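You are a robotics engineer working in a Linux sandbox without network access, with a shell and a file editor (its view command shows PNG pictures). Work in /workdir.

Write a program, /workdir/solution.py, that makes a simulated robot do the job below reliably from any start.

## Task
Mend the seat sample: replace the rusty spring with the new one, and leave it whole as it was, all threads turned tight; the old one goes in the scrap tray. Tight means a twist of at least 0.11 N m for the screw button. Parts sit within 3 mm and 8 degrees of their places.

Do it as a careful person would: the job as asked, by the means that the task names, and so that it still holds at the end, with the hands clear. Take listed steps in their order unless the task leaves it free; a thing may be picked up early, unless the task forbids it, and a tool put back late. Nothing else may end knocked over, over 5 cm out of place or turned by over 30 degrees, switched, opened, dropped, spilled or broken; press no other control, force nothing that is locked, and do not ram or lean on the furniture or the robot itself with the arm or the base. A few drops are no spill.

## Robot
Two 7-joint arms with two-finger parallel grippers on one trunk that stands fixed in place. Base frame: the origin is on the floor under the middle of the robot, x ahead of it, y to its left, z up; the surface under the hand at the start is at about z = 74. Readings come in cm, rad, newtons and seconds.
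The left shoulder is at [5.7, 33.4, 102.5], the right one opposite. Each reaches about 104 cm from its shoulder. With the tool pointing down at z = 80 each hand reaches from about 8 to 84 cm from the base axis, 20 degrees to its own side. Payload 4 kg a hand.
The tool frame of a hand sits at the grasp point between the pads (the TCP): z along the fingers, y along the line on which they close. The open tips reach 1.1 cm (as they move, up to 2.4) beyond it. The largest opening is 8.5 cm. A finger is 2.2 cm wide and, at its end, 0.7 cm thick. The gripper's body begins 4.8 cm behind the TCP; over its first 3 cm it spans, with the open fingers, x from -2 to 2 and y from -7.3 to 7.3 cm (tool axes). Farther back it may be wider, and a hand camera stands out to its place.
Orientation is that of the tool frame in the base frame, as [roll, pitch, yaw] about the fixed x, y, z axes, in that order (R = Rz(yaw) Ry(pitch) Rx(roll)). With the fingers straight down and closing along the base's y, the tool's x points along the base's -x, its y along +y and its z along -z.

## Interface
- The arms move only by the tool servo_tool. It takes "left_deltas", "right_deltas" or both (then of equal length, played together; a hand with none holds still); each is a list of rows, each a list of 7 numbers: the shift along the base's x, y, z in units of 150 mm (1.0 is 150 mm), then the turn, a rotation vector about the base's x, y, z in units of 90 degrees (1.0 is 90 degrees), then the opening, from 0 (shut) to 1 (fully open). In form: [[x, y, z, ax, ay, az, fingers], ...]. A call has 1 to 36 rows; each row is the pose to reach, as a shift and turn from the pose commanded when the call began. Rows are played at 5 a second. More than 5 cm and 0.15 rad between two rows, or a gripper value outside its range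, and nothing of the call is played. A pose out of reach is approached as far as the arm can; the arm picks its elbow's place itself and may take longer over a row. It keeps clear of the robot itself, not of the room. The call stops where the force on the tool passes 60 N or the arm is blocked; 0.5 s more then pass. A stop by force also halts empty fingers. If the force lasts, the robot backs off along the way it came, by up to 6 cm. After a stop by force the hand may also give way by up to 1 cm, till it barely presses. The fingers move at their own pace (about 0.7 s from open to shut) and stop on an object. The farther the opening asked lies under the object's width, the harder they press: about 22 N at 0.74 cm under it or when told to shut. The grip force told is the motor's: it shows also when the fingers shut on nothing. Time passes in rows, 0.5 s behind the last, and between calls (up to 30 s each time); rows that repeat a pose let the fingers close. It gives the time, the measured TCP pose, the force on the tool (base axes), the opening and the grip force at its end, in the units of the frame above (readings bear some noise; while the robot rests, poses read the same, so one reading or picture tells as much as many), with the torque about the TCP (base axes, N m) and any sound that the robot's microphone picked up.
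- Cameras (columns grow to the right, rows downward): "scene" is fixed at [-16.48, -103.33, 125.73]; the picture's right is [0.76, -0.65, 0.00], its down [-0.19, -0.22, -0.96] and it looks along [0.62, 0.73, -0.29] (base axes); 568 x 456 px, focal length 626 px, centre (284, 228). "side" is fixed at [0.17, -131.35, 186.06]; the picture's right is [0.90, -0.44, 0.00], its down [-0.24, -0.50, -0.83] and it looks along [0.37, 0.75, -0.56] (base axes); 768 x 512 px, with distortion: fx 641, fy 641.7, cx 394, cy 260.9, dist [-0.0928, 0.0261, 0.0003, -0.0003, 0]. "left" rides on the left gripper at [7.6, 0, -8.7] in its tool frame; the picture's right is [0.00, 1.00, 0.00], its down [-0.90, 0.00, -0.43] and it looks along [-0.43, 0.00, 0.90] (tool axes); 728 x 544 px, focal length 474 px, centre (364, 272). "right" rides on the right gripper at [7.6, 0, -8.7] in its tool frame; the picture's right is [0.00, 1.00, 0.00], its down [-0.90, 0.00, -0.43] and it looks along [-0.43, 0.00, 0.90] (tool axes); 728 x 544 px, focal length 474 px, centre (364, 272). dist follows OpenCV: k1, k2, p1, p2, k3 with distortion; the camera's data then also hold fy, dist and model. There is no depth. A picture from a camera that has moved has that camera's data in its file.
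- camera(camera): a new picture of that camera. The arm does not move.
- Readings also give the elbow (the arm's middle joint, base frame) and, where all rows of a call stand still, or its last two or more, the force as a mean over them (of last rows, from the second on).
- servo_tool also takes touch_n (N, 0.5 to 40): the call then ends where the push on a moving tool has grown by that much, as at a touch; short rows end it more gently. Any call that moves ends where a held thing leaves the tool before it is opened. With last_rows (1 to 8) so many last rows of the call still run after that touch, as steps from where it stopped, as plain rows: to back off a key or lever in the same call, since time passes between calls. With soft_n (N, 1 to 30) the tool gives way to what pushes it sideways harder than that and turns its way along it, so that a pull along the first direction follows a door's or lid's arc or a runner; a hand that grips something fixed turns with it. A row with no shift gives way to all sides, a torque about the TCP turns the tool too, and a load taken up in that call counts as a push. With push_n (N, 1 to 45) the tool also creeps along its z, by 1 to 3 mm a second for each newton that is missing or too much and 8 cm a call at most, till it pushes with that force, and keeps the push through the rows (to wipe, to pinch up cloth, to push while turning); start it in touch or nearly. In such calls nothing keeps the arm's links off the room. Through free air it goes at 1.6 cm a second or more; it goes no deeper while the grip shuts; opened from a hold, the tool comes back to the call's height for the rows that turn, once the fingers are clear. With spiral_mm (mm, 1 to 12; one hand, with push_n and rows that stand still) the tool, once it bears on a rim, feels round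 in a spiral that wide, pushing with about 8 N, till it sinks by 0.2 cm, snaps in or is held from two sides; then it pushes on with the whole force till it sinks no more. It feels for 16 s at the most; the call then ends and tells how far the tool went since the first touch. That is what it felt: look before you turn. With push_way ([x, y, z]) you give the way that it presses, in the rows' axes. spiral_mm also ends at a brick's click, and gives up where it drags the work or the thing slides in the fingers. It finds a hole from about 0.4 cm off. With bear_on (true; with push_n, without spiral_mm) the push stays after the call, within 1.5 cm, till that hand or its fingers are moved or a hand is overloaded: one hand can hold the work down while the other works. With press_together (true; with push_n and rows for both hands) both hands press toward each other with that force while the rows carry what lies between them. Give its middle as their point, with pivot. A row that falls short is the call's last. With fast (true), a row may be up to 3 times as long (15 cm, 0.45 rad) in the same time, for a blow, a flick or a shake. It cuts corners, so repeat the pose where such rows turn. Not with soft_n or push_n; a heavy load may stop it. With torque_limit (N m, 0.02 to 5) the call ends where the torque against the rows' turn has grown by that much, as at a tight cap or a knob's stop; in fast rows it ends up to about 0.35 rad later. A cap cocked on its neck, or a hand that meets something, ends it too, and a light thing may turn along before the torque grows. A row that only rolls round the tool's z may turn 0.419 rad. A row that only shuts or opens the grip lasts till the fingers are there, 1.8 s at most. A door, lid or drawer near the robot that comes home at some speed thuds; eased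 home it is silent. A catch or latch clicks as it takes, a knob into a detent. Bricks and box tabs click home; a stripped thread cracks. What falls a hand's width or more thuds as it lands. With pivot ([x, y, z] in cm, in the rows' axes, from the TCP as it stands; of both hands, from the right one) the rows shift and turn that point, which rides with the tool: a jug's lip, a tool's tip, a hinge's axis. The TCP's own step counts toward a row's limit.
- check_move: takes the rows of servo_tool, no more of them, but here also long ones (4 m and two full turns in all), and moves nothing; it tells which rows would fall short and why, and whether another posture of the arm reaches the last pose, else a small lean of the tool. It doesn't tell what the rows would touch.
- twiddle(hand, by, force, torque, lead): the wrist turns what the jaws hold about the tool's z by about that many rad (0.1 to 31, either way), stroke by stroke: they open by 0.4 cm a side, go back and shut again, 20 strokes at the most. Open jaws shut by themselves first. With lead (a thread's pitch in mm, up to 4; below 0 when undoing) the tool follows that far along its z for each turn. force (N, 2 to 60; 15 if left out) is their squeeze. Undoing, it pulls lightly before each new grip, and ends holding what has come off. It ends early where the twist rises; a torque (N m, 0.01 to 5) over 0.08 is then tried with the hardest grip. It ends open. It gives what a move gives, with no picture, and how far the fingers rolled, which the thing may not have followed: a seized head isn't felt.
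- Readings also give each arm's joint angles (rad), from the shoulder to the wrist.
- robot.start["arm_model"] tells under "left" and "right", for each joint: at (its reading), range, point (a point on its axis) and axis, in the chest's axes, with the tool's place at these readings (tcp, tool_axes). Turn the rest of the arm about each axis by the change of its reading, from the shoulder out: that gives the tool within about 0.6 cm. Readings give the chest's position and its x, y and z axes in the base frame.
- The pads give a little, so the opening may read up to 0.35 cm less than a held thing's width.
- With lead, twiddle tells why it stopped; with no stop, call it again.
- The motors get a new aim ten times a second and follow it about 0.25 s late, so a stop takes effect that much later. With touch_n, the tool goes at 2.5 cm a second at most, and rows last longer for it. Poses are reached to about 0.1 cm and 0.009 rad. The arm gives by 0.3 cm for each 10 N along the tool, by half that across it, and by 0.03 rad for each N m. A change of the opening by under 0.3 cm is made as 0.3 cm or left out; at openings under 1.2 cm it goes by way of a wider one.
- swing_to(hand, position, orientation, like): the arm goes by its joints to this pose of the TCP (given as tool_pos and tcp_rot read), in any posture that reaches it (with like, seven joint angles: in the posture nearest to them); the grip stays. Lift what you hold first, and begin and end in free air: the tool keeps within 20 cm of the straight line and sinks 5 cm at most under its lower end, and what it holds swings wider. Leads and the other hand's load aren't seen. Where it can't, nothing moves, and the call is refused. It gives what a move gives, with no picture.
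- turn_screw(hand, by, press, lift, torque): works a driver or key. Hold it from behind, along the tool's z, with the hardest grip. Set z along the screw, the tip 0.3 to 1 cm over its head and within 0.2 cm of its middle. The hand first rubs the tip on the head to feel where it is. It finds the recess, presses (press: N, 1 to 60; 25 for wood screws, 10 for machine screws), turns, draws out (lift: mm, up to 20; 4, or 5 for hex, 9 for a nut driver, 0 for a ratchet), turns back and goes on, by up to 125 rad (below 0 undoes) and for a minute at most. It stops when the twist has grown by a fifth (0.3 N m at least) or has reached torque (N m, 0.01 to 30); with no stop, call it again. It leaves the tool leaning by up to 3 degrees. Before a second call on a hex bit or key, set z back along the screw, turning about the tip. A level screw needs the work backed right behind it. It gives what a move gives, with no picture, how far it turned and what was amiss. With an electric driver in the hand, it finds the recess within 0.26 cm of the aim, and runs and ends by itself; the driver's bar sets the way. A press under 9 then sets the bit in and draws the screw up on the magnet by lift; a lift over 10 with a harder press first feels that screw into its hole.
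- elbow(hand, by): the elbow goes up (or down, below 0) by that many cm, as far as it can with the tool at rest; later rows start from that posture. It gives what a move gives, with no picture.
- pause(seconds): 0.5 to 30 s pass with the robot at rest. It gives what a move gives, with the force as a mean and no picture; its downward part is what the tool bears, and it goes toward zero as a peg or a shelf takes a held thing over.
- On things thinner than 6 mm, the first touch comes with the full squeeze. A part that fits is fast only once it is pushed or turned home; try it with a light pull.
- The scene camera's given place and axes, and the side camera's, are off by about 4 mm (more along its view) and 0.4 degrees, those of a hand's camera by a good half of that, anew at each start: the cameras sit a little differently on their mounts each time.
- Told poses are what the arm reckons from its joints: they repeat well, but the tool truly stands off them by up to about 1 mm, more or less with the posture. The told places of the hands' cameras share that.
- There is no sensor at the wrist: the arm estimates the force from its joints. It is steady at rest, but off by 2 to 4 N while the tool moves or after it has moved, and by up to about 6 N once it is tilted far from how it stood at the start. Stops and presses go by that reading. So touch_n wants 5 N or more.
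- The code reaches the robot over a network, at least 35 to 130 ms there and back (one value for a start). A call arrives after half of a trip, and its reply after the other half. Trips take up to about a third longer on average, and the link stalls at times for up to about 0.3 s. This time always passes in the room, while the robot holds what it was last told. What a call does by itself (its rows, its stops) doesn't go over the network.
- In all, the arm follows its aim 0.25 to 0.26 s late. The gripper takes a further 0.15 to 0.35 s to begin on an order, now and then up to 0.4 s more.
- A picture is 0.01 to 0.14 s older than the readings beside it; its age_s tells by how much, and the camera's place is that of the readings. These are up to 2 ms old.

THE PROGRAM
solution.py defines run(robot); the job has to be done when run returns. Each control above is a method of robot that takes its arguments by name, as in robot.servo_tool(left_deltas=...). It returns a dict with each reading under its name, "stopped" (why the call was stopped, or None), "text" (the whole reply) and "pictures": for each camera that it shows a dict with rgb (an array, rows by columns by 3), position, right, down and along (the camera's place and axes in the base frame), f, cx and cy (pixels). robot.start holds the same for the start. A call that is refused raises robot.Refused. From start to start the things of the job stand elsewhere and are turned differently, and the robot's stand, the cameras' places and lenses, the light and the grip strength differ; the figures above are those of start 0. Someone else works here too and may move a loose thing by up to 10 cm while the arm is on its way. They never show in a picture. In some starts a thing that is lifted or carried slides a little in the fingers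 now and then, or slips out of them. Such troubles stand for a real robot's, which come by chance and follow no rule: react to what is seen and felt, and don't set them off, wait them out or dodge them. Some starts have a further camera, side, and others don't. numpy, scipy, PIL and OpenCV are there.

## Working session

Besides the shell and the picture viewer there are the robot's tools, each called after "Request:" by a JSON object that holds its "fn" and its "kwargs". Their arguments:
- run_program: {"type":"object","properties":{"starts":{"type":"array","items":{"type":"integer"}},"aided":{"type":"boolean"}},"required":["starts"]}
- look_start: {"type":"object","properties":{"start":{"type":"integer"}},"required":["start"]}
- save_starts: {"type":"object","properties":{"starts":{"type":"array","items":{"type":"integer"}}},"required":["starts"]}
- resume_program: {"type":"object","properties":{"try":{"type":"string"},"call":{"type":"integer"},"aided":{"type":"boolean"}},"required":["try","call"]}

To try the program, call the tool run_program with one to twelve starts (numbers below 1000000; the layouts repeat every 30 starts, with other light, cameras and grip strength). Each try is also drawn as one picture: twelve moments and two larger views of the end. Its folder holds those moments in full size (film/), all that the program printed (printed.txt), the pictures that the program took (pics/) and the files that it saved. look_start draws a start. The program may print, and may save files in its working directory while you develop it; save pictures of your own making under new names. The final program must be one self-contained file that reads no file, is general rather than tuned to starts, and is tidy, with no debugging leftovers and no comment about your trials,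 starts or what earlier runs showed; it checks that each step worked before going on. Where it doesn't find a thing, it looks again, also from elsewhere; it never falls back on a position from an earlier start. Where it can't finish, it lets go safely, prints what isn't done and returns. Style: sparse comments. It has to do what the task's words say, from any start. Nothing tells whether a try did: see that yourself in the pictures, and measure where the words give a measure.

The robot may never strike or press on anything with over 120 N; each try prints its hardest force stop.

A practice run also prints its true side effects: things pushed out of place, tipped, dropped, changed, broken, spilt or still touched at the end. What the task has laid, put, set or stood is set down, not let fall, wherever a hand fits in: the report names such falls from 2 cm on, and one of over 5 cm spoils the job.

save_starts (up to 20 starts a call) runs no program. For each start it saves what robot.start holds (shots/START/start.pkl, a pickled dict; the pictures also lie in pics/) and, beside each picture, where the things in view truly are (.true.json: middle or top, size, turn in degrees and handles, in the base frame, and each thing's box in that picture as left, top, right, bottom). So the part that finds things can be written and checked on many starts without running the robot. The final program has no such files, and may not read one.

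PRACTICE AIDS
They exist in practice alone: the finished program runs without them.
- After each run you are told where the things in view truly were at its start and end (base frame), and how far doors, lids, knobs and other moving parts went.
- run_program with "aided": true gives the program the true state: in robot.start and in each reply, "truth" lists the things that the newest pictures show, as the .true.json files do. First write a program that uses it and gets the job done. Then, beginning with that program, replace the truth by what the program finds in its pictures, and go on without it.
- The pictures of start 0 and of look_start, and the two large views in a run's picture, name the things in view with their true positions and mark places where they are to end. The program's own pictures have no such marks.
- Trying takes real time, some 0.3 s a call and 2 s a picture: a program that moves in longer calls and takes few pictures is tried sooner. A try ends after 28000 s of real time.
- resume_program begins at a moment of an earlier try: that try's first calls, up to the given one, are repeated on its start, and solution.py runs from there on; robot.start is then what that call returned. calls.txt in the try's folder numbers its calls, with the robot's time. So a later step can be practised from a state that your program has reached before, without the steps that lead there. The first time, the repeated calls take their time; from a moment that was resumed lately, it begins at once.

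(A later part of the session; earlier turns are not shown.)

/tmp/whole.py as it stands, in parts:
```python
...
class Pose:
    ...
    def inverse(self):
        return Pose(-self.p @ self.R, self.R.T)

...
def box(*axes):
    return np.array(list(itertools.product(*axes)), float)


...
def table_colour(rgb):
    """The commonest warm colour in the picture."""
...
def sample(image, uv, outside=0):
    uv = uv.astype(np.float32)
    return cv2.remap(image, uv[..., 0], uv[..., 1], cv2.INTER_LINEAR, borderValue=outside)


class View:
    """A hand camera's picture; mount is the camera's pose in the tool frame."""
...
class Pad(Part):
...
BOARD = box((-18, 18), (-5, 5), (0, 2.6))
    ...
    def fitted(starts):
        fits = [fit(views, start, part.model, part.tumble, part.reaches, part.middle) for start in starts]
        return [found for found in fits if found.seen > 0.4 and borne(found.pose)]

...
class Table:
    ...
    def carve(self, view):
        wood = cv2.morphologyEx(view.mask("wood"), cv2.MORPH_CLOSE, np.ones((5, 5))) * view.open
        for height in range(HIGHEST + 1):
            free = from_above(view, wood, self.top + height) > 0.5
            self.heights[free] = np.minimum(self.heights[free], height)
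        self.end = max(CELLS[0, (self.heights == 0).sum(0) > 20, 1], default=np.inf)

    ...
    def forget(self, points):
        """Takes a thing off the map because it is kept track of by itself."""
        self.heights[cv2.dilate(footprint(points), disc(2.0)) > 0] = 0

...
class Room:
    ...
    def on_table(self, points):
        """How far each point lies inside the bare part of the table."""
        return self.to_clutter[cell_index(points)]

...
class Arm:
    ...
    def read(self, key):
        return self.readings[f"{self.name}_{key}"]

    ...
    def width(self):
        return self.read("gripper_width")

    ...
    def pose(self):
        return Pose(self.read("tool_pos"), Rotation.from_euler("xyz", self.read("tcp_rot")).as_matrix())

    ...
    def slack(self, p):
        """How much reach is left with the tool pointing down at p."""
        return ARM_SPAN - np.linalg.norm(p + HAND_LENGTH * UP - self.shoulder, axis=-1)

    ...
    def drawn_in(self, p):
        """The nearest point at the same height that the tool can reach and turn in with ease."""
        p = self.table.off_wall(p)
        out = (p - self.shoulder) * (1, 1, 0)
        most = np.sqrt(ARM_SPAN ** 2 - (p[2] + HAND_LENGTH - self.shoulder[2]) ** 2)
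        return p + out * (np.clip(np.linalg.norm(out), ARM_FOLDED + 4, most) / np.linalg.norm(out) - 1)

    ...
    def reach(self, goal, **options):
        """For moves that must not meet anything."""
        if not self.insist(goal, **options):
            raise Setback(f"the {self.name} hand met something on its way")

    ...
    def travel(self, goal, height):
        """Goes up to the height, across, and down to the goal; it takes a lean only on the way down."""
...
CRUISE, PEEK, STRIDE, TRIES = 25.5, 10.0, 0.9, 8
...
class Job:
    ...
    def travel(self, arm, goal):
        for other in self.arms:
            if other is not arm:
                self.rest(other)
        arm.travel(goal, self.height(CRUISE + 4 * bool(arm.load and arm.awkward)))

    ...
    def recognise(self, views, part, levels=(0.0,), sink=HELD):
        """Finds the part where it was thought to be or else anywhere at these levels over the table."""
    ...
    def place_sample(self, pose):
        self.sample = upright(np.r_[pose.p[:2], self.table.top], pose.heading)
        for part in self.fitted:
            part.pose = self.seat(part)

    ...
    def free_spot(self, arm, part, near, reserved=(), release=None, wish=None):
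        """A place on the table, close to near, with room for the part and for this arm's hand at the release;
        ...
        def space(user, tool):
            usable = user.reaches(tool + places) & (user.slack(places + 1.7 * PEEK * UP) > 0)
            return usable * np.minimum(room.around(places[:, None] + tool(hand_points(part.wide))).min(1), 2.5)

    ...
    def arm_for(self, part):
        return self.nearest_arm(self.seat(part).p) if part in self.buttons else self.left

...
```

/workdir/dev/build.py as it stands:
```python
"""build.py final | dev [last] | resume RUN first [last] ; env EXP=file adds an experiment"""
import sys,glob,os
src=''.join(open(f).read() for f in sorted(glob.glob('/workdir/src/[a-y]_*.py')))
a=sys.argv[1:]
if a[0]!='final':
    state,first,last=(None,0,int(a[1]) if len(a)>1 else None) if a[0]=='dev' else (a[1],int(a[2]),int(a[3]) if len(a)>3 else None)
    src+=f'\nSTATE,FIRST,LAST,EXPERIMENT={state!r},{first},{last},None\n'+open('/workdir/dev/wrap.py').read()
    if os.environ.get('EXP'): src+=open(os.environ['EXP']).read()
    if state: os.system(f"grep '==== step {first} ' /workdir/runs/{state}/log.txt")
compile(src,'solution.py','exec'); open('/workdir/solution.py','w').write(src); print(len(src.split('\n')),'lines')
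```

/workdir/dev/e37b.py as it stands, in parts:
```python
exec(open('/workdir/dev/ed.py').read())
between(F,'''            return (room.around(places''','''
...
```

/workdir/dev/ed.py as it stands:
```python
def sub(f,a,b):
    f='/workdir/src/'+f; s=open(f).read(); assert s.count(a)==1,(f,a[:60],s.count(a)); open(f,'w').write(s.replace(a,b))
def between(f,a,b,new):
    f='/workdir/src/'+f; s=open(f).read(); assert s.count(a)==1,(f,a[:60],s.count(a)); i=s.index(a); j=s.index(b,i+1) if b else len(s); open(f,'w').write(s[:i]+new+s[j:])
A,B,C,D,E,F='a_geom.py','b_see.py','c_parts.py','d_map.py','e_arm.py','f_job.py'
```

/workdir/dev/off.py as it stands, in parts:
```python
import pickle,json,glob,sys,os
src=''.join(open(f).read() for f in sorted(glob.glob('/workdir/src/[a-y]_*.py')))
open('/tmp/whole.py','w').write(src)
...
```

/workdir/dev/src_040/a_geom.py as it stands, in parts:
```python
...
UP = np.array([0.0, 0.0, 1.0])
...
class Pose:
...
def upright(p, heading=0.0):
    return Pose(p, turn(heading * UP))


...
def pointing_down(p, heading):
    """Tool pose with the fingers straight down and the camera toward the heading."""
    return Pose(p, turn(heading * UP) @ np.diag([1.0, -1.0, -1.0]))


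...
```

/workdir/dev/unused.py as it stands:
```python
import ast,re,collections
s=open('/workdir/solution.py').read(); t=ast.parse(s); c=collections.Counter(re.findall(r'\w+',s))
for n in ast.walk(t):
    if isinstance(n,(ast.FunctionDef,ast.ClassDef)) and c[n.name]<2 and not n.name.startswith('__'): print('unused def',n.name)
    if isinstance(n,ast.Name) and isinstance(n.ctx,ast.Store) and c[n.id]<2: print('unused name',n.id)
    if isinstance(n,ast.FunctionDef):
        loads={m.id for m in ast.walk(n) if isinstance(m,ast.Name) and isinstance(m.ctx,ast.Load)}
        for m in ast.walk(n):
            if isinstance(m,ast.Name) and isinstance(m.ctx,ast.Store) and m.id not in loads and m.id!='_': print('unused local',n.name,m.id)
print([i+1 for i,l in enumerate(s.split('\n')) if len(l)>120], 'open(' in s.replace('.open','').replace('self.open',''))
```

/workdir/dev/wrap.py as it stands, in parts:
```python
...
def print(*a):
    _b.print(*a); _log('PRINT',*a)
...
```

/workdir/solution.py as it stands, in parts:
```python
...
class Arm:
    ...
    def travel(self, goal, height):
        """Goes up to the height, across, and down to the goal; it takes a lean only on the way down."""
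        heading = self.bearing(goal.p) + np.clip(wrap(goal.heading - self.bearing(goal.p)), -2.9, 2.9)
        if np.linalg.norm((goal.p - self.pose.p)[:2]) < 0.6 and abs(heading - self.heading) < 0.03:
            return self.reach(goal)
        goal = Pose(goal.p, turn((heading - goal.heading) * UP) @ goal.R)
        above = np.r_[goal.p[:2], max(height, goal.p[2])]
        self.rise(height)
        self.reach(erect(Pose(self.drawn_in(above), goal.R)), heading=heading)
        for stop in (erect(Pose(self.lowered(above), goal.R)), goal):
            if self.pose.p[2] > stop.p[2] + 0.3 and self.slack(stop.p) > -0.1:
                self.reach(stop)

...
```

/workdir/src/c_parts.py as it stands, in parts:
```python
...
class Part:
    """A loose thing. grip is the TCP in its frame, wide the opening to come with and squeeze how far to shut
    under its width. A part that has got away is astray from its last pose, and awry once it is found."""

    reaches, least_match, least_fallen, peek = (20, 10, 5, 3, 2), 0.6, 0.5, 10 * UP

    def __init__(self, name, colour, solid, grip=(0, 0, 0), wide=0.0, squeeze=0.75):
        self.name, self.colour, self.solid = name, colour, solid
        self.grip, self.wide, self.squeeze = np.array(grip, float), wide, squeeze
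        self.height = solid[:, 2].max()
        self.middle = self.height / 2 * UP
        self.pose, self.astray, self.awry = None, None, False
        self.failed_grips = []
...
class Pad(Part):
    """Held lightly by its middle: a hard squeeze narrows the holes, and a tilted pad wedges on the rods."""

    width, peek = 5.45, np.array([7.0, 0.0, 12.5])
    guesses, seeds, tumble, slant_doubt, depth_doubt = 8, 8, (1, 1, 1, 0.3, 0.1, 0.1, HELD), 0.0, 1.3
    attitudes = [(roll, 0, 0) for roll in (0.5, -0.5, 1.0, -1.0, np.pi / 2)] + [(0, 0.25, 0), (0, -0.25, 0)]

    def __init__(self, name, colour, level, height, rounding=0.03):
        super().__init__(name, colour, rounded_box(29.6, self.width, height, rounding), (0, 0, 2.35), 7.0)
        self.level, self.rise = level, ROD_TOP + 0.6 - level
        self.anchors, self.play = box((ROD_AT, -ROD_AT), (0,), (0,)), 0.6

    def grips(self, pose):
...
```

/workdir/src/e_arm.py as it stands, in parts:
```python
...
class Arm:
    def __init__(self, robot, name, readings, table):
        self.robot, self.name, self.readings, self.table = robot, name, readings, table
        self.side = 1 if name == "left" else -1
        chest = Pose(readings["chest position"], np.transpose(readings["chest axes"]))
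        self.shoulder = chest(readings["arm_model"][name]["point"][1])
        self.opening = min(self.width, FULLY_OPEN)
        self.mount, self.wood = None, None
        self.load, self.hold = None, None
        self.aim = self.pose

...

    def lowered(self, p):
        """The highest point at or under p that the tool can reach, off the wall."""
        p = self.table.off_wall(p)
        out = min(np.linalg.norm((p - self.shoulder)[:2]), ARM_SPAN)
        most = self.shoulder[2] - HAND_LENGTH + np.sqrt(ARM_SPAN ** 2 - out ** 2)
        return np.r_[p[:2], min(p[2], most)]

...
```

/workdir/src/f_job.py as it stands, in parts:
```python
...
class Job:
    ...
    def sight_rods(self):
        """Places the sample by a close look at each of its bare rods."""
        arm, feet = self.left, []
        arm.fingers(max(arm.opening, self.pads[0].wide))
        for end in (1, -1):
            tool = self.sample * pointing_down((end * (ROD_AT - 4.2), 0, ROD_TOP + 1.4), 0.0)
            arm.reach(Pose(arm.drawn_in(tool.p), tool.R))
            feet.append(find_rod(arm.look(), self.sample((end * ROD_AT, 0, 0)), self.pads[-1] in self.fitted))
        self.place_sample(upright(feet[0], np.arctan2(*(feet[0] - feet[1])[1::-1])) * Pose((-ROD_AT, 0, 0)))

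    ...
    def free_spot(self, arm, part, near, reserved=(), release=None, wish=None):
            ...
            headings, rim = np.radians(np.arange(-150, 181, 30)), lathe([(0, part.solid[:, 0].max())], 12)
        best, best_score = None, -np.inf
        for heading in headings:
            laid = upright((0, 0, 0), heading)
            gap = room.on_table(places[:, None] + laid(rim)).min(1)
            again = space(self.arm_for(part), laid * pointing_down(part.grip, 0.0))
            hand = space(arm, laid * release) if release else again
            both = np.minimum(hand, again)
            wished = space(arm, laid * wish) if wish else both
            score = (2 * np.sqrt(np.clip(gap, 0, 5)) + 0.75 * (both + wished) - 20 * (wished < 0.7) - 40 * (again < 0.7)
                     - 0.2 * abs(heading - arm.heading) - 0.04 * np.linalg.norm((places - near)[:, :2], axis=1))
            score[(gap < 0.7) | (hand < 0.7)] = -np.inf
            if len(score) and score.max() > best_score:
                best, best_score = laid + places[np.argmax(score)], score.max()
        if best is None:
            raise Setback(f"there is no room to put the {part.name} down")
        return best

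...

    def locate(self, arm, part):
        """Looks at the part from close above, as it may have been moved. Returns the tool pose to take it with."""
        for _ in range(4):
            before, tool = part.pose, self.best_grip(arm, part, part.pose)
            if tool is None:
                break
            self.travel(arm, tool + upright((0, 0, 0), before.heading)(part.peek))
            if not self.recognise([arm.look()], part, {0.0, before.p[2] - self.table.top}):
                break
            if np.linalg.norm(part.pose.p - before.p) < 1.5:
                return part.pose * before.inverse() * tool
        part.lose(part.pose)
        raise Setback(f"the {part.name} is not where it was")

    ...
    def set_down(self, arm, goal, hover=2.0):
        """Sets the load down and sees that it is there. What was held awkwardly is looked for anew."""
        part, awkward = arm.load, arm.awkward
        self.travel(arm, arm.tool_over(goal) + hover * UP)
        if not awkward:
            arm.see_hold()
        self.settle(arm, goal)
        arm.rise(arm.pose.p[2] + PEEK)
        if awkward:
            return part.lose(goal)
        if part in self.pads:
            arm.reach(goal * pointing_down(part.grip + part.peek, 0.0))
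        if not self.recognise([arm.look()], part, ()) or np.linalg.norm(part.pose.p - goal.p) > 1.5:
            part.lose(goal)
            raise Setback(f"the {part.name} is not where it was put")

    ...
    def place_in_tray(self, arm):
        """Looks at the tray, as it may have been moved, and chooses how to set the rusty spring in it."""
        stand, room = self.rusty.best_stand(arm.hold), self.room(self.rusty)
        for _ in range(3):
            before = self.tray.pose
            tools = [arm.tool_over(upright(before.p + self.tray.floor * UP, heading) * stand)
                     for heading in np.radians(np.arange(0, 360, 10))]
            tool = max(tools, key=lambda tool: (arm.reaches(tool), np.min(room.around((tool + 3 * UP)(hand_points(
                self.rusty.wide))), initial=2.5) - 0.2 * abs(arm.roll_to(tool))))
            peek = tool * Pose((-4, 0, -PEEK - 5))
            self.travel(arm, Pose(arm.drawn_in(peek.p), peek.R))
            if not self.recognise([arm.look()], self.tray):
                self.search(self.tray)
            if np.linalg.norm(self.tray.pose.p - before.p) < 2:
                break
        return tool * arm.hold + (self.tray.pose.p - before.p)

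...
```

```bash
cd /workdir && python3 - <<'E'
exec(open('dev/ed.py').read())
sub(C,"reaches, least_match, least_fallen, peek = (20, 10, 5, 3, 2), 0.6, 0.5, 10 * UP",
      "reaches, least_match, least_fallen, peeks = (20, 10, 5, 3, 2), 0.6, 0.5, [(0, 0, 10)]")
sub(C,'''    under its width. A part that has got away is astray from its last pose, and awry once it is found."""''',
      '''    under its width; peeks are the shifts from the grip to look at it from, the best first.
    A part that has got away is astray from its last pose, and awry once it is found."""''')
sub(C,"    width, peek = 5.45, np.array([7.0, 0.0, 12.5])\n",
      "    width, peeks = 5.45, [(7, 0, 12.5), (7, 0, 9.5), (6.5, 0, 6.5), (3, 0, 12.5), (0, 0, 12.5)]\n")
sub(E,'''    def lowered(self, p):''','''    def within_reach(self, tool):
        return Pose(self.drawn_in(tool.p), tool.R)

    def lowered(self, p):''')
sub(F,"            arm.reach(Pose(arm.drawn_in(tool.p), tool.R))\n","            arm.reach(arm.within_reach(tool))\n")
sub(F,'''            peek = tool * Pose((-4, 0, -PEEK - 5))
            self.travel(arm, Pose(arm.drawn_in(peek.p), peek.R))
''','''            self.travel(arm, arm.within_reach(tool * Pose((-4, 0, -PEEK - 5))))
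''')
sub(F,'''    def locate(self, arm, part):''','''    def peek(self, arm, part, tool):
        """The best pose within reach to look at the part from, for this grip."""
        poses = [tool + upright((0, 0, 0), part.pose.heading)(shift) for shift in part.peeks]
        return next((pose for pose in poses if arm.slack(pose.p) > 0), arm.within_reach(poses[-1]))

    def locate(self, arm, part):''')
sub(F,"self.travel(arm, tool + upright((0, 0, 0), before.heading)(part.peek))","self.travel(arm, self.peek(arm, part, tool))")
sub(F,"arm.reach(goal * pointing_down(part.grip + part.peek, 0.0))","arm.reach(self.peek(arm, part, goal * pointing_down(part.grip, 0.0)))")
sub(F,'''            wished = space(arm, laid * wish) if wish else both
''','''            wished = space(arm, laid * wish) if wish else both
            too_far = np.maximum(0, -self.arm_for(part).slack(places + laid(part.grip + part.peeks[0]) + 5 * UP))
''')
sub(F,'''                     - 0.2 * abs(heading - arm.heading) - 0.04 * np.linalg.norm((places - near)[:, :2], axis=1))
''','''                     - 0.2 * abs(heading - arm.heading) - 0.04 * np.linalg.norm((places - near)[:, :2], axis=1)
                     - 0.5 * too_far)
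''')
E
ls shots | tr '\n' ' '; sed -n '/^class Pose/,/^def /p' src/a_geom.py; cat src/d_map.py | sed -n 1,110p
```

```text
0 1 10 101 102 103 104 105 106 107 108 109 11 110 111 112 113 114 115 116 117 118 119 12 120 13 14 15 16 17 18 19 2 20 21 22 23 24 25 26 27 28 29 3 4 5 6 7 8 9 class Pose:
    def __init__(self, p=(0, 0, 0), R=np.eye(3)):
        self.p = np.array(p, float)
        self.R = np.array(R, float)

    def __call__(self, points):
        return np.asarray(points, float) @ self.R.T + self.p

    def __mul__(self, other):
        return Pose(self(other.p), self.R @ other.R)

    def __add__(self, shift):
        return Pose(self.p + shift, self.R)

    def inverse(self):
        return Pose(-self.p @ self.R, self.R.T)

    @property
    def heading(self):
        return np.arctan2(self.R[1, 0], self.R[0, 0])

    @property
    def tilt(self):
        return np.arccos(min(1.0, abs(self.R[2, 2])))


def upright(p, heading=0.0):


CELL, CORNER, HIGHEST = 0.5, np.array([15.0, -70.0]), 30
CELLS = CORNER + CELL * np.stack(np.mgrid[:180, :300], -1)


def from_above(view, image, z):
    return sample(image, view.project(np.dstack([CELLS, np.full(CELLS.shape[:2], z)])))


def disc(radius):
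    return cv2.getStructuringElement(cv2.MORPH_ELLIPSE, (2 * int(radius / CELL) + 1,) * 2)


def footprint(points, corner=CORNER, shape=CELLS.shape[:2]):
    cells = np.round(16 * (points[:, :2] - corner)[:, ::-1] / CELL).astype(np.int32)
    return cv2.fillConvexPoly(np.zeros(shape, np.uint8), cv2.convexHull(cells), 1, shift=4)


def distances(blocked):
    return (cv2.distanceTransform((~blocked).astype(np.uint8), cv2.DIST_L2, 5) - 0.5) * CELL


def cell_index(points):
    cells = np.round((points[..., :2] - CORNER) / CELL).astype(int)
    return tuple(np.clip(cells[..., k], 0, CELLS.shape[k] - 1) for k in (0, 1))


def likely_places(views, part, levels, count=4, least=0.5, apart=4.0, ceiling=np.inf):
    """Where the part's colour, seen from above, has the part's shape and something else around it."""
    half = int(np.abs(part.solid[:, :2]).max() / CELL) + 12
    kernels = []
    for heading in part.headings():
        inner = footprint(upright((0, 0, 0), heading)(part.solid), -half * CELL, (2 * half + 1,) * 2)
        ring = cv2.dilate(inner, disc(2.5)) - cv2.dilate(inner, disc(1.0))
        kernels.append((heading, inner / inner.sum() - 0.6 * ring / ring.sum()))
    scores, stands = np.zeros(CELLS.shape[:2]), np.zeros(CELLS.shape)
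    for level in levels:
        z = level + part.height / 2
        seen = sum(from_above(view, view.open, z) for view in views)
        votes = sum(from_above(view, view.open * (2 * view.mask(part.colour) - 1), z) for view in views)
        for heading, kernel in kernels:
            score = cv2.filter2D(votes / np.maximum(seen, 1), -1, kernel, borderType=cv2.BORDER_CONSTANT)
            score *= level <= ceiling
            stands[score > scores] = level, heading
            scores = np.maximum(scores, score)
    places = []
    while len(places) < count and scores.max() > least:
        cell = np.unravel_index(np.argmax(scores), scores.shape)
        places.append(upright((*CELLS[cell], stands[cell][0]), stands[cell][1]))
        offsets = (CELLS - CELLS[cell]) @ places[-1].R[:2, :2]
        scores[np.linalg.norm(offsets / (np.divide(*np.ptp(part.solid, axis=0)[:2]), 1), axis=2) < apart] = 0
    return places


def fallen_fits(views, part, room, near, radius):
    """Fits of the part around a pose, on anything that could bear it and in any attitude, the likeliest first."""
    def borne(pose):
        return room.top - part.depth_doubt < part.foot(pose) < ceiling[cell_index(pose(part.middle))]

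    def fitted(starts):
        fits = [fit(views, start, part.model, part.tumble, part.reaches, part.middle) for start in starts]
        return [found for found in fits if found.seen > 0.4 and borne(found.pose)]

    def doubt(found):
        away = np.linalg.norm((found.pose(part.middle) - near(part.middle))[:2])
        return part.slant_doubt * np.sin(2 * found.pose.tilt) + 0.008 * away - found.sure

    ceiling = room.support(part.solid[:, 0].max() + 2) + 3.1
    nearby = np.where(np.linalg.norm(CELLS - near(part.middle)[:2], axis=2) < radius, ceiling, 0)
    places = likely_places(views, part, room.top + np.arange(0, 21.1, 1.5), part.guesses, 0.2, 2.0, nearby)
    fits = sorted(fitted([near] + places), key=lambda found: -found.sure)
    seeds = places[:part.seeds] + [found.pose for found in fits[:5]]
    fits += fitted(upright(seed(part.middle) - part.middle, seed.heading) * leaning(part.middle, attitude)
                   for seed in seeds for attitude in part.attitudes)
    return sorted(fits, key=doubt)


def sight_gap(view, point, other):
    """How far the other point lies from the line of sight to this one."""
    ray = point - view.camera.p
    return np.linalg.norm(np.cross(ray, other - point)) / np.linalg.norm(ray)


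class Table:
    """What stands on the table, as a bound on the height over each cell: wherever a camera
    has seen bare wood, its line of sight was free. Beyond its left end may be a wall."""

    def __init__(self):
        self.top, self.end = 74.0, np.inf
        self.heights = np.full(CELLS.shape[:2], float(HIGHEST + 1))

    def carve(self, view):
        wood = cv2.morphologyEx(view.mask("wood"), cv2.MORPH_CLOSE, np.ones((5, 5))) * view.open
        for height in range(HIGHEST + 1):
            free = from_above(view, wood, self.top + height) > 0.5
            self.heights[free] = np.minimum(self.heights[free], height)
        self.end = max(CELLS[0, (self.heights == 0).sum(0) > 20, 1], default=np.inf)

    def off_wall(self, p):
        """The nearest point at which an upright hand can turn without passing the table's end."""
        return np.minimum(p, (np.inf, self.end - HAND_RADIUS, np.inf))

    def forget(self, points):
        """Takes a thing off the map because it is kept track of by itself."""
        self.heights[cv2.dilate(footprint(points), disc(2.0)) > 0] = 0

    def room(self, solids):
        """solids are the known things, each as a heading and its points."""
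        bare = cv2.morphologyEx((self.heights == 0).astype(np.uint8), cv2.MORPH_OPEN, disc(1.5))
```

Request:
{"fn": "save_starts", "kwargs": {"starts": [163,138]}}

```text
shots/163: start.pkl, pics/000_scene.true.json, pics/000_right.true.json, pics/000_left.true.json, pics/000_side.true.json
shots/138: start.pkl, pics/000_scene.true.json, pics/000_right.true.json, pics/000_left.true.json, pics/000_side.true.json
```

```bash
cd /workdir && cat > /tmp/spot.py <<'E'
import sys,json,glob,pickle
from PIL import Image
src=''.join(open(f).read() for f in sorted(glob.glob('/workdir/src/[a-y]_*.py'))).replace("- 0.5 * too_far","- WEIGHT * too_far")
exec(compile(src,'whole','exec'))
np.set_printoptions(precision=1,suppress=True,linewidth=200)
run=sys.argv[1]; start=int(run.split('start')[1])
a=np.arcsin(0.43); M=Pose((7.6,0,-8.7),np.transpose([(0,1,0),(-np.cos(a),0,-np.sin(a)),(-np.sin(a),0,np.cos(a))]))
def load(f):
    d=json.load(open(f)); d['rgb']=np.array(Image.open(f[:-4]+'png').convert('RGB'))
    cam=Pose(d['position'],np.transpose([d[k] for k in('right','down','along')]))
    h='left' if 'left' in f else 'right'
    wood=table_colour(np.array(Image.open(f'/workdir/runs/{run}/pics/000_{h}.png').convert('RGB')))
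    return View(d,cam*M.inverse(),8.53,M,wood)
class R: start=pickle.load(open(f'/workdir/shots/{start%30}/start.pkl','rb')); Refused=KeyError
job=Job(R)
files=[f for f in sorted(glob.glob(f'/workdir/runs/{run}/pics/*.json')) if 0<int(f.split('/')[-1][:3])<20 and 'true' not in f]
views=[load(f) for f in files]
cover=job.pads[-1]
assert any(job.recognise([v],cover,(cover.level,),sink=0.5) for v in views[::-1])
job.table.top=cover.pose.p[2]-cover.level; job.place_sample(cover.pose)
for v in views: job.table.carve(v)
for part in (job.spring,job.tray): assert any(job.recognise([v],part) for v in views), part.name
for points in (job.sample(BOARD), job.spring.pose(job.spring.solid), job.tray.pose(job.tray.solid)): job.table.forget(points)
out=[run,job.sample.p[:2]]
for WEIGHT in (0,0.5,1.0):
    s=job.free_spot(job.left,cover,job.sample.p)
    room=job.room(cover); gap=room.on_table(s(box(np.linspace(-14.8, 14.8, 15), (-2.75, 2.75), (0,)))).min()
    felt=job.pads[0]; felt.pose=s+5.2*UP; tool=felt.pose*pointing_down(felt.grip,0.0)
    pk=felt.pose.inverse()(job.peek(job.left,felt,tool).p)-felt.grip; job.place_sample(job.sample)
    out+=['|',s.p[:2],round(np.degrees(s.heading)),'gap',round(gap,1),pk]
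print(*out)
E
nproc; ls -d runs/041_* runs/031_* runs/036_* | sed 's#runs/##' | OMP_NUM_THREADS=1 timeout 280 xargs -P $(nproc) -n1 sh -c 'python3 /tmp/spot.py $0 2>&1 | tail -1'
```

```text
2
031_start133 [55.3  8.7] | [69. 17.] 90 gap 5.2 [ 7.   0.  12.5] | [69. 17.] 90 gap 5.2 [ 7.   0.  12.5] | [69. 17.] 90 gap 5.2 [ 7.   0.  12.5]
031_start134 [60.5  8.5] | [68. 34.] -15 gap 5.0 [ 7.  -0.  12.5] | [68. 34.] -15 gap 5.0 [ 7.  -0.  12.5] | [68. 34.] -15 gap 5.0 [ 7.  -0.  12.5]
031_start136 [60.5  8.5] | [47.  9.] 90 gap 5.2 [ 7.   0.  12.5] | [47.  9.] 90 gap 5.2 [ 7.   0.  12.5] | [47.  9.] 90 gap 5.2 [ 7.   0.  12.5]
031_start135 [60.3 18.5] | [46. 19.] 90 gap 5.2 [ 7.   0.  12.5] | [46. 19.] 90 gap 5.2 [ 7.   0.  12.5] | [46. 19.] 90 gap 5.2 [ 7.   0.  12.5]
031_start138 [65.4  8.1] | [71. 34.] -15 gap 5.1 [ 3.   0.  12.5] | [65. 34.] 0 gap 4.8 [ 7.   0.  12.5] | [65. 34.] 0 gap 4.8 [ 7.   0.  12.5]
031_start137 [60.7  8.6] | [74. 33.] -15 gap 5.1 [ 0.   0.  12.5] | [68. 35.] -15 gap 4.3 [ 7.   0.  12.5] | [68. 35.] -15 gap 4.3 [ 7.   0.  12.5]
031_start139 [60.4  8.2] | [66. 34.] -15 gap 5.1 [ 7.   0.  12.5] | [66. 34.] -15 gap 5.1 [ 7.   0.  12.5] | [66. 34.] -15 gap 5.1 [ 7.   0.  12.5]
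031_start140 [60.   8.5] | [67. 34.] -15 gap 5.0 [ 7.   0.  12.5] | [67. 34.] -15 gap 5.0 [ 7.   0.  12.5] | [67. 34.] -15 gap 5.0 [ 7.   0.  12.5]
031_start141 [55.3  8.6] | [60. 35.] -15 gap 5.0 [ 7.   0.  12.5] | [60. 35.] -15 gap 5.0 [ 7.   0.  12.5] | [60. 35.] -15 gap 5.0 [ 7.   0.  12.5]
031_start142 [60.5 13.4] | [50. 39.] 60 gap 1.5 [ 7.   0.  12.5] | [50. 39.] 60 gap 1.5 [ 7.   0.  12.5] | [50. 39.] 60 gap 1.5 [ 7.   0.  12.5]
031_start143 [60.1  8.6] | [47.  9.] 90 gap 4.8 [ 7.   0.  12.5] | [47.  9.] 90 gap 4.8 [ 7.   0.  12.5] | [47.  9.] 90 gap 4.8 [ 7.   0.  12.5]
031_start144 [60.4  8.6] | [74. 18.] 90 gap 5.2 [ 7.   0.  12.5] | [74. 18.] 90 gap 5.2 [ 7.   0.  12.5] | [74. 18.] 90 gap 5.2 [ 7.   0.  12.5]
036_start145 [60.4  8.4] | [68. 34.] -15 gap 5.1 [ 7.   0.  12.5] | [68. 34.] -15 gap 5.1 [ 7.   0.  12.5] | [68. 34.] -15 gap 5.1 [ 7.   0.  12.5]
036_start146 [60.5  8.5] | [72. 33.] -15 gap 5.0 [ 3.   0.  12.5] | [59. 35.] 0 gap 5.2 [ 7.   0.  12.5] | [59. 35.] 0 gap 5.2 [ 7.   0.  12.5]
036_start147 [55.3 13.5] | [42. 14.] 90 gap 5.2 [ 7.   0.  12.5] | [42. 14.] 90 gap 5.2 [ 7.   0.  12.5] | [42. 14.] 90 gap 5.2 [ 7.   0.  12.5]
036_start148 [60.1 18.6] | [46. 19.] 90 gap 5.0 [ 7.   0.  12.5] | [46. 19.] 90 gap 5.0 [ 7.   0.  12.5] | [46. 19.] 90 gap 5.0 [ 7.   0.  12.5]
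036_start149 [60.5  8.7] | [68. 34.] -15 gap 5.1 [ 7.   0.  12.5] | [68. 34.] -15 gap 5.1 [ 7.   0.  12.5] | [68. 34.] -15 gap 5.1 [ 7.   0.  12.5]
036_start150 [60.4  8.4] | [47.  9.] 90 gap 5.2 [ 7.   0.  12.5] | [47.  9.] 90 gap 5.2 [ 7.   0.  12.5] | [47.  9.] 90 gap 5.2 [ 7.   0.  12.5]
036_start151 [60.2  8.7] | [74. 18.] 90 gap 5.8 [ 7.   0.  12.5] | [74. 18.] 90 gap 5.8 [ 7.   0.  12.5] | [74. 18.] 90 gap 5.8 [ 7.   0.  12.5]
036_start152 [55.6 13.6] | [42. 13.] 90 gap 4.8 [ 7.   0.  12.5] | [42. 13.] 90 gap 4.8 [ 7.   0.  12.5] | [42. 13.] 90 gap 4.8 [ 7.   0.  12.5]
036_start154 [60.7  8. ] | [47.  9.] 90 gap 5.2 [ 7.   0.  12.5] | [47.  9.] 90 gap 5.2 [ 7.   0.  12.5] | [47.  9.] 90 gap 5.2 [ 7.   0.  12.5]
036_start153 [60.4  8.7] | [68. 34.] -15 gap 5.1 [ 7.   0.  12.5] | [68. 34.] -15 gap 5.1 [ 7.   0.  12.5] | [68. 34.] -15 gap 5.1 [ 7.   0.  12.5]
036_start155 [65.6 18.4] | [52. 19.] 90 gap 5.2 [ 7.   0.  12.5] | [52. 19.] 90 gap 5.2 [ 7.   0.  12.5] | [52. 19.] 90 gap 5.2 [ 7.   0.  12.5]
036_start156 [65.4 18.7] | [52. 19.] 90 gap 5.2 [ 7.  -0.  12.5] | [52. 19.] 90 gap 5.2 [ 7.  -0.  12.5] | [52. 19.] 90 gap 5.2 [ 7.  -0.  12.5]
041_start157 [55.6 18.6] | [42. 19.] 90 gap 5.2 [ 7.   0.  12.5] | [42. 19.] 90 gap 5.2 [ 7.   0.  12.5] | [42. 19.] 90 gap 5.2 [ 7.   0.  12.5]
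041_start158 [55.6 13.4] | [42. 14.] 90 gap 5.2 [ 7.  -0.  12.5] | [42. 14.] 90 gap 5.2 [ 7.  -0.  12.5] | [42. 14.] 90 gap 5.2 [ 7.  -0.  12.5]
041_start159 [60.6  8.5] | [74. 21.] 90 gap 4.4 [ 7.   0.  12.5] | [74. 21.] 90 gap 4.4 [ 7.   0.  12.5] | [74. 21.] 90 gap 4.4 [ 7.   0.  12.5]
041_start160 [65.4  8.5] | [52.  9.] 90 gap 5.2 [ 7.  -0.  12.5] | [52.  9.] 90 gap 5.2 [ 7.  -0.  12.5] | [52.  9.] 90 gap 5.2 [ 7.  -0.  12.5]
041_start161 [60.8 13.6] | [47. 12.] 75 gap 1.8 [ 7.   0.  12.5] | [47. 12.] 75 gap 1.8 [ 7.   0.  12.5] | [47. 12.] 75 gap 1.8 [ 7.   0.  12.5]
041_start162 [60.3  8.3] | [68. 34.] -15 gap 5.1 [ 7.   0.  12.5] | [68. 34.] -15 gap 5.1 [ 7.   0.  12.5] | [68. 34.] -15 gap 5.1 [ 7.   0.  12.5]
041_start163 [55.5  8.4] | [53. 36.] -15 gap 3.8 [ 7.   0.  12.5] | [53. 36.] -15 gap 3.8 [ 7.   0.  12.5] | [53. 36.] -15 gap 3.8 [ 7.   0.  12.5]
041_start164 [60.4  8.4] | [68. 34.] -15 gap 5.1 [ 7.   0.  12.5] | [68. 34.] -15 gap 5.1 [ 7.   0.  12.5] | [68. 34.] -15 gap 5.1 [ 7.   0.  12.5]
041_start165 [60.3 18.2] | [47. 19.] 90 gap 4.8 [ 7.   0.  12.5] | [47. 19.] 90 gap 4.8 [ 7.   0.  12.5] | [47. 19.] 90 gap 4.8 [ 7.   0.  12.5]
041_start166 [60.3  8.7] | [47.  9.] 90 gap 5.2 [ 7.  -0.  12.5] | [47.  9.] 90 gap 5.2 [ 7.  -0.  12.5] | [47.  9.] 90 gap 5.2 [ 7.  -0.  12.5]
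041_start167 [60.5  8.4] | [72. 33.] -15 gap 5.0 [ 3.   0.  12.5] | [47.  7.] 90 gap 3.8 [ 7.  -0.  12.5] | [47.  7.] 90 gap 3.8 [ 7.  -0.  12.5]
041_start168 [65.5  8.5] | [73. 34.] -15 gap 5.0 [ 0.   0.  12.5] | [67. 35.] 0 gap 5.2 [ 7.  -0.  12.5] | [67. 35.] 0 gap 5.2 [ 7.  -0.  12.5]
```

```bash
cd /workdir && python3 - <<'E'
s=open('/tmp/spot.py').read()
s=s.replace("for WEIGHT in (0,0.5,1.0):\n","""Arm.heading=property(lambda self: np.pi/2)
for WEIGHT in (0,0.5):
    job.fitted=job.pads+job.buttons+[job.rusty]; job.place_sample(job.sample)
    job.stack=job.free_spot(job.left,cover,job.sample.p)
    for b in job.buttons:
        arm=job.arm_for(b); job.fitted.remove(b)
        b.pose=job.free_spot(arm,b,b.pose.p,[(job.stack, cover.solid * (1, 1.4, 4))])
        out+=[b.pose.p[:2]]
""")
open('/tmp/spot2.py','w').write(s)
E
ls -d runs/041_* runs/031_start13[3-8] | sed 's#runs/##' | OMP_NUM_THREADS=1 timeout 200 xargs -P 2 -n1 sh -c 'python3 /tmp/spot2.py $0 2>&1 | tail -1'
```

```text
031_start134 [60.5  8.5] [48. -4.] [74. 21.] | [68. 34.] -15 gap 5.0 [ 7.  -0.  12.5] [48. -4.] [74. 21.] | [68. 34.] -15 gap 5.0 [ 7.  -0.  12.5]
031_start133 [55.3  8.7] [42. -4.] [42. 23.] | [69. 17.] 90 gap 5.2 [ 7.   0.  12.5] [42. -4.] [42. 23.] | [69. 17.] 90 gap 5.2 [ 7.   0.  12.5]
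031_start135 [60.3 18.5] [61. -9.] [73. 31.] | [46. 19.] 90 gap 5.2 [ 7.   0.  12.5] [61. -9.] [73. 31.] | [46. 19.] 90 gap 5.2 [ 7.   0.  12.5]
031_start136 [60.5  8.5] [ 62. -20.] [50. 31.] | [47.  9.] 90 gap 5.2 [ 7.   0.  12.5] [ 62. -20.] [50. 31.] | [47.  9.] 90 gap 5.2 [ 7.   0.  12.5]
031_start138 [65.4  8.1] [52. -5.] [53. 27.] | [71. 34.] -15 gap 5.1 [ 3.   0.  12.5] [52. -5.] [52.  7.] | [65. 34.] 0 gap 4.8 [ 7.   0.  12.5]
031_start137 [60.7  8.6] [ 69. -17.] [73. 27.] | [46.  8.] 90 gap 3.8 [ 7.   0.  12.5] [ 69. -17.] [73. 27.] | [46.  8.] 90 gap 3.8 [ 7.   0.  12.5]
041_start157 [55.6 18.6] [56. -9.] [45. 41.] | [42. 19.] 90 gap 5.2 [ 7.   0.  12.5] [56. -9.] [45. 41.] | [42. 19.] 90 gap 5.2 [ 7.   0.  12.5]
041_start158 [55.6 13.4] [ 56. -15.] [69. 23.] | [42. 14.] 90 gap 5.2 [ 7.  -0.  12.5] [ 56. -15.] [69. 23.] | [42. 14.] 90 gap 5.2 [ 7.  -0.  12.5]
041_start159 [60.6  8.5] [48. -4.] [48. 21.] | [74. 21.] 90 gap 4.4 [ 7.   0.  12.5] [48. -4.] [48. 21.] | [74. 21.] 90 gap 4.4 [ 7.   0.  12.5]
041_start160 [65.4  8.5] [ 67. -20.] [73. 33.] | [52.  9.] 90 gap 5.2 [ 7.  -0.  12.5] [ 67. -20.] [73. 33.] | [52.  9.] 90 gap 5.2 [ 7.  -0.  12.5]
041_start161 [60.8 13.6] [50. 36.] [47. 44.] | [47. 12.] 75 gap 1.8 [ 7.   0.  12.5] [50. 36.] [47. 44.] | [47. 12.] 75 gap 1.8 [ 7.   0.  12.5]
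041_start162 [60.3  8.3] [47. -4.] [47. 17.] | [74. 21.] 90 gap 5.2 [ 7.   0.  12.5] [47. -4.] [47. 17.] | [74. 21.] 90 gap 5.2 [ 7.   0.  12.5]
041_start163 [55.5  8.4] [43. -4.] [43. 23.] | [74. 19.] 60 gap 3.0 [-0.3  0.8 12.5] [43. -4.] [43. 23.] | [53. 36.] -15 gap 3.8 [ 7.   0.  12.5]
041_start164 [60.4  8.4] [47. -4.] [47. 16.] | [74. 25.] 90 gap 4.9 [ 7.   0.  12.5] [47. -4.] [47. 16.] | [74. 25.] 90 gap 4.9 [ 7.   0.  12.5]
041_start165 [60.3 18.2] [73. 14.] [75. 27.] | [47. 19.] 90 gap 4.8 [ 7.   0.  12.5] [73. 15.] [75. 27.] | [47. 19.] 90 gap 4.8 [ 7.   0.  12.5]
041_start166 [60.3  8.7] [ 62. -17.] [72. 29.] | [47.  9.] 90 gap 5.2 [ 7.  -0.  12.5] [ 62. -17.] [72. 29.] | [47.  9.] 90 gap 5.2 [ 7.  -0.  12.5]
041_start167 [60.5  8.4] [ 61. -20.] [73. 24.] | [47.  7.] 90 gap 3.8 [ 7.  -0.  12.5] [ 61. -20.] [73. 24.] | [47.  7.] 90 gap 3.8 [ 7.  -0.  12.5]
041_start168 [65.5  8.5] [53. -4.] [53.  8.] | [67. 35.] 0 gap 5.2 [ 7.  -0.  12.5] [53. -4.] [53.  8.] | [67. 35.] 0 gap 5.2 [ 7.  -0.  12.5]
```

```bash
cd /workdir && python3 - <<'E'
exec(open('dev/ed.py').read())
sub(E,'''        """Goes up to the height, across, and down to the goal; it takes a lean only on the way down."""
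''','''        """Goes up to the height, across, and down to the goal or as near as it reaches, but never lower.
        It takes a lean only on the way down."""
        if self.slack(goal.p) < 0:
            goal = self.within_reach(goal)
''')
sub(E,"            if self.pose.p[2] > stop.p[2] + 0.3 and self.slack(stop.p) > -0.1:\n","            if self.pose.p[2] > stop.p[2] + 0.3:\n")
E
python3 dev/build.py final && diff dev/final_041.py solution.py; python3 dev/unused.py; awk 'length>120' solution.py | wc -l; python3 -m pyflakes solution.py 2>&1 | head; (timeout 200 python3 dev/mock.py 1 0 0 2>&1 | tail -4) & (timeout 200 python3 dev/mock.py 3 0.3 2 2>&1 | tail -12); wait
```

```text
1894 lines
339c339,340
<     under its width. A part that has got away is astray from its last pose, and awry once it is found."""
---
>     under its width; peeks are the shifts from the grip to look at it from, the best first.
>     A part that has got away is astray from its last pose, and awry once it is found."""
341c342
<     reaches, least_match, least_fallen, peek = (20, 10, 5, 3, 2), 0.6, 0.5, 10 * UP
---
>     reaches, least_match, least_fallen, peeks = (20, 10, 5, 3, 2), 0.6, 0.5, [(0, 0, 10)]
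511c512
<     width, peek = 5.45, np.array([7.0, 0.0, 12.5])
---
>     width, peeks = 5.45, [(7, 0, 12.5), (7, 0, 9.5), (6.5, 0, 6.5), (3, 0, 12.5), (0, 0, 12.5)]
829a831,833
>     def within_reach(self, tool):
>         return Pose(self.drawn_in(tool.p), tool.R)
> 
959c963,966
<         """Goes up to the height, across, and down to the goal; it takes a lean only on the way down."""
---
>         """Goes up to the height, across, and down to the goal or as near as it reaches, but never lower.
>         It takes a lean only on the way down."""
>         if self.slack(goal.p) < 0:
>             goal = self.within_reach(goal)
968c975
<             if self.pose.p[2] > stop.p[2] + 0.3 and self.slack(stop.p) > -0.1:
---
>             if self.pose.p[2] > stop.p[2] + 0.3:
1297c1304
<             arm.reach(Pose(arm.drawn_in(tool.p), tool.R))
---
>             arm.reach(arm.within_reach(tool))
1373a1381
>             too_far = np.maximum(0, -self.arm_for(part).slack(places + laid(part.grip + part.peeks[0]) + 5 * UP))
1375c1383,1384
<                      - 0.2 * abs(heading - arm.heading) - 0.04 * np.linalg.norm((places - near)[:, :2], axis=1))
---
>                      - 0.2 * abs(heading - arm.heading) - 0.04 * np.linalg.norm((places - near)[:, :2], axis=1)
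>                      - 0.5 * too_far)
1425a1435,1439
>     def peek(self, arm, part, tool):
>         """The best pose within reach to look at the part from, for this grip."""
>         poses = [tool + upright((0, 0, 0), part.pose.heading)(shift) for shift in part.peeks]
>         return next((pose for pose in poses if arm.slack(pose.p) > 0), arm.within_reach(poses[-1]))
> 
1432c1446
<             self.travel(arm, tool + upright((0, 0, 0), before.heading)(part.peek))
---
>             self.travel(arm, self.peek(arm, part, tool))
1481c1495
<             arm.reach(goal * pointing_down(part.grip + part.peek, 0.0))
---
>             arm.reach(self.peek(arm, part, goal * pointing_down(part.grip, 0.0)))
1837,1838c1851
<             peek = tool * Pose((-4, 0, -PEEK - 5))
<             self.travel(arm, Pose(arm.drawn_in(peek.p), peek.R))
---
>             self.travel(arm, arm.within_reach(tool * Pose((-4, 0, -PEEK - 5))))
[] False
0
python3.13: No module named pyflakes
mock done 1293 1269
Trying to take off the cover pad: the cover pad is not in the hand
Trying to take off the soft foam pad: the soft foam pad is not between the fingers
Trying to take off the firm foam pad: the firm foam pad is not where it was put
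Trying to take off the firm foam pad: the firm foam pad is not in the hand
Trying to take off the firm foam pad: the firm foam pad is not in the hand
Trying to take off the firm foam pad: the firm foam pad is not in the hand
Trying to take off the firm foam pad: the firm foam pad is not in the hand
Trying to take off the firm foam pad: the firm foam pad has got away
Trying to take off the firm foam pad: the firm foam pad is not in the hand
Trying to take off the firm foam pad: the firm foam pad is not in the hand
Not done: take off the firm foam pad; take off the felt pad; scrap the rusty spring; fit the new spring; put back the felt pad; put back the firm foam pad; put back the soft foam pad; put back the cover pad; screw on the left button; screw on the right button
mock done 2465 2422
```

```bash
cd /workdir && cp solution.py dev/final_042.py
```

```text
(no output)
```

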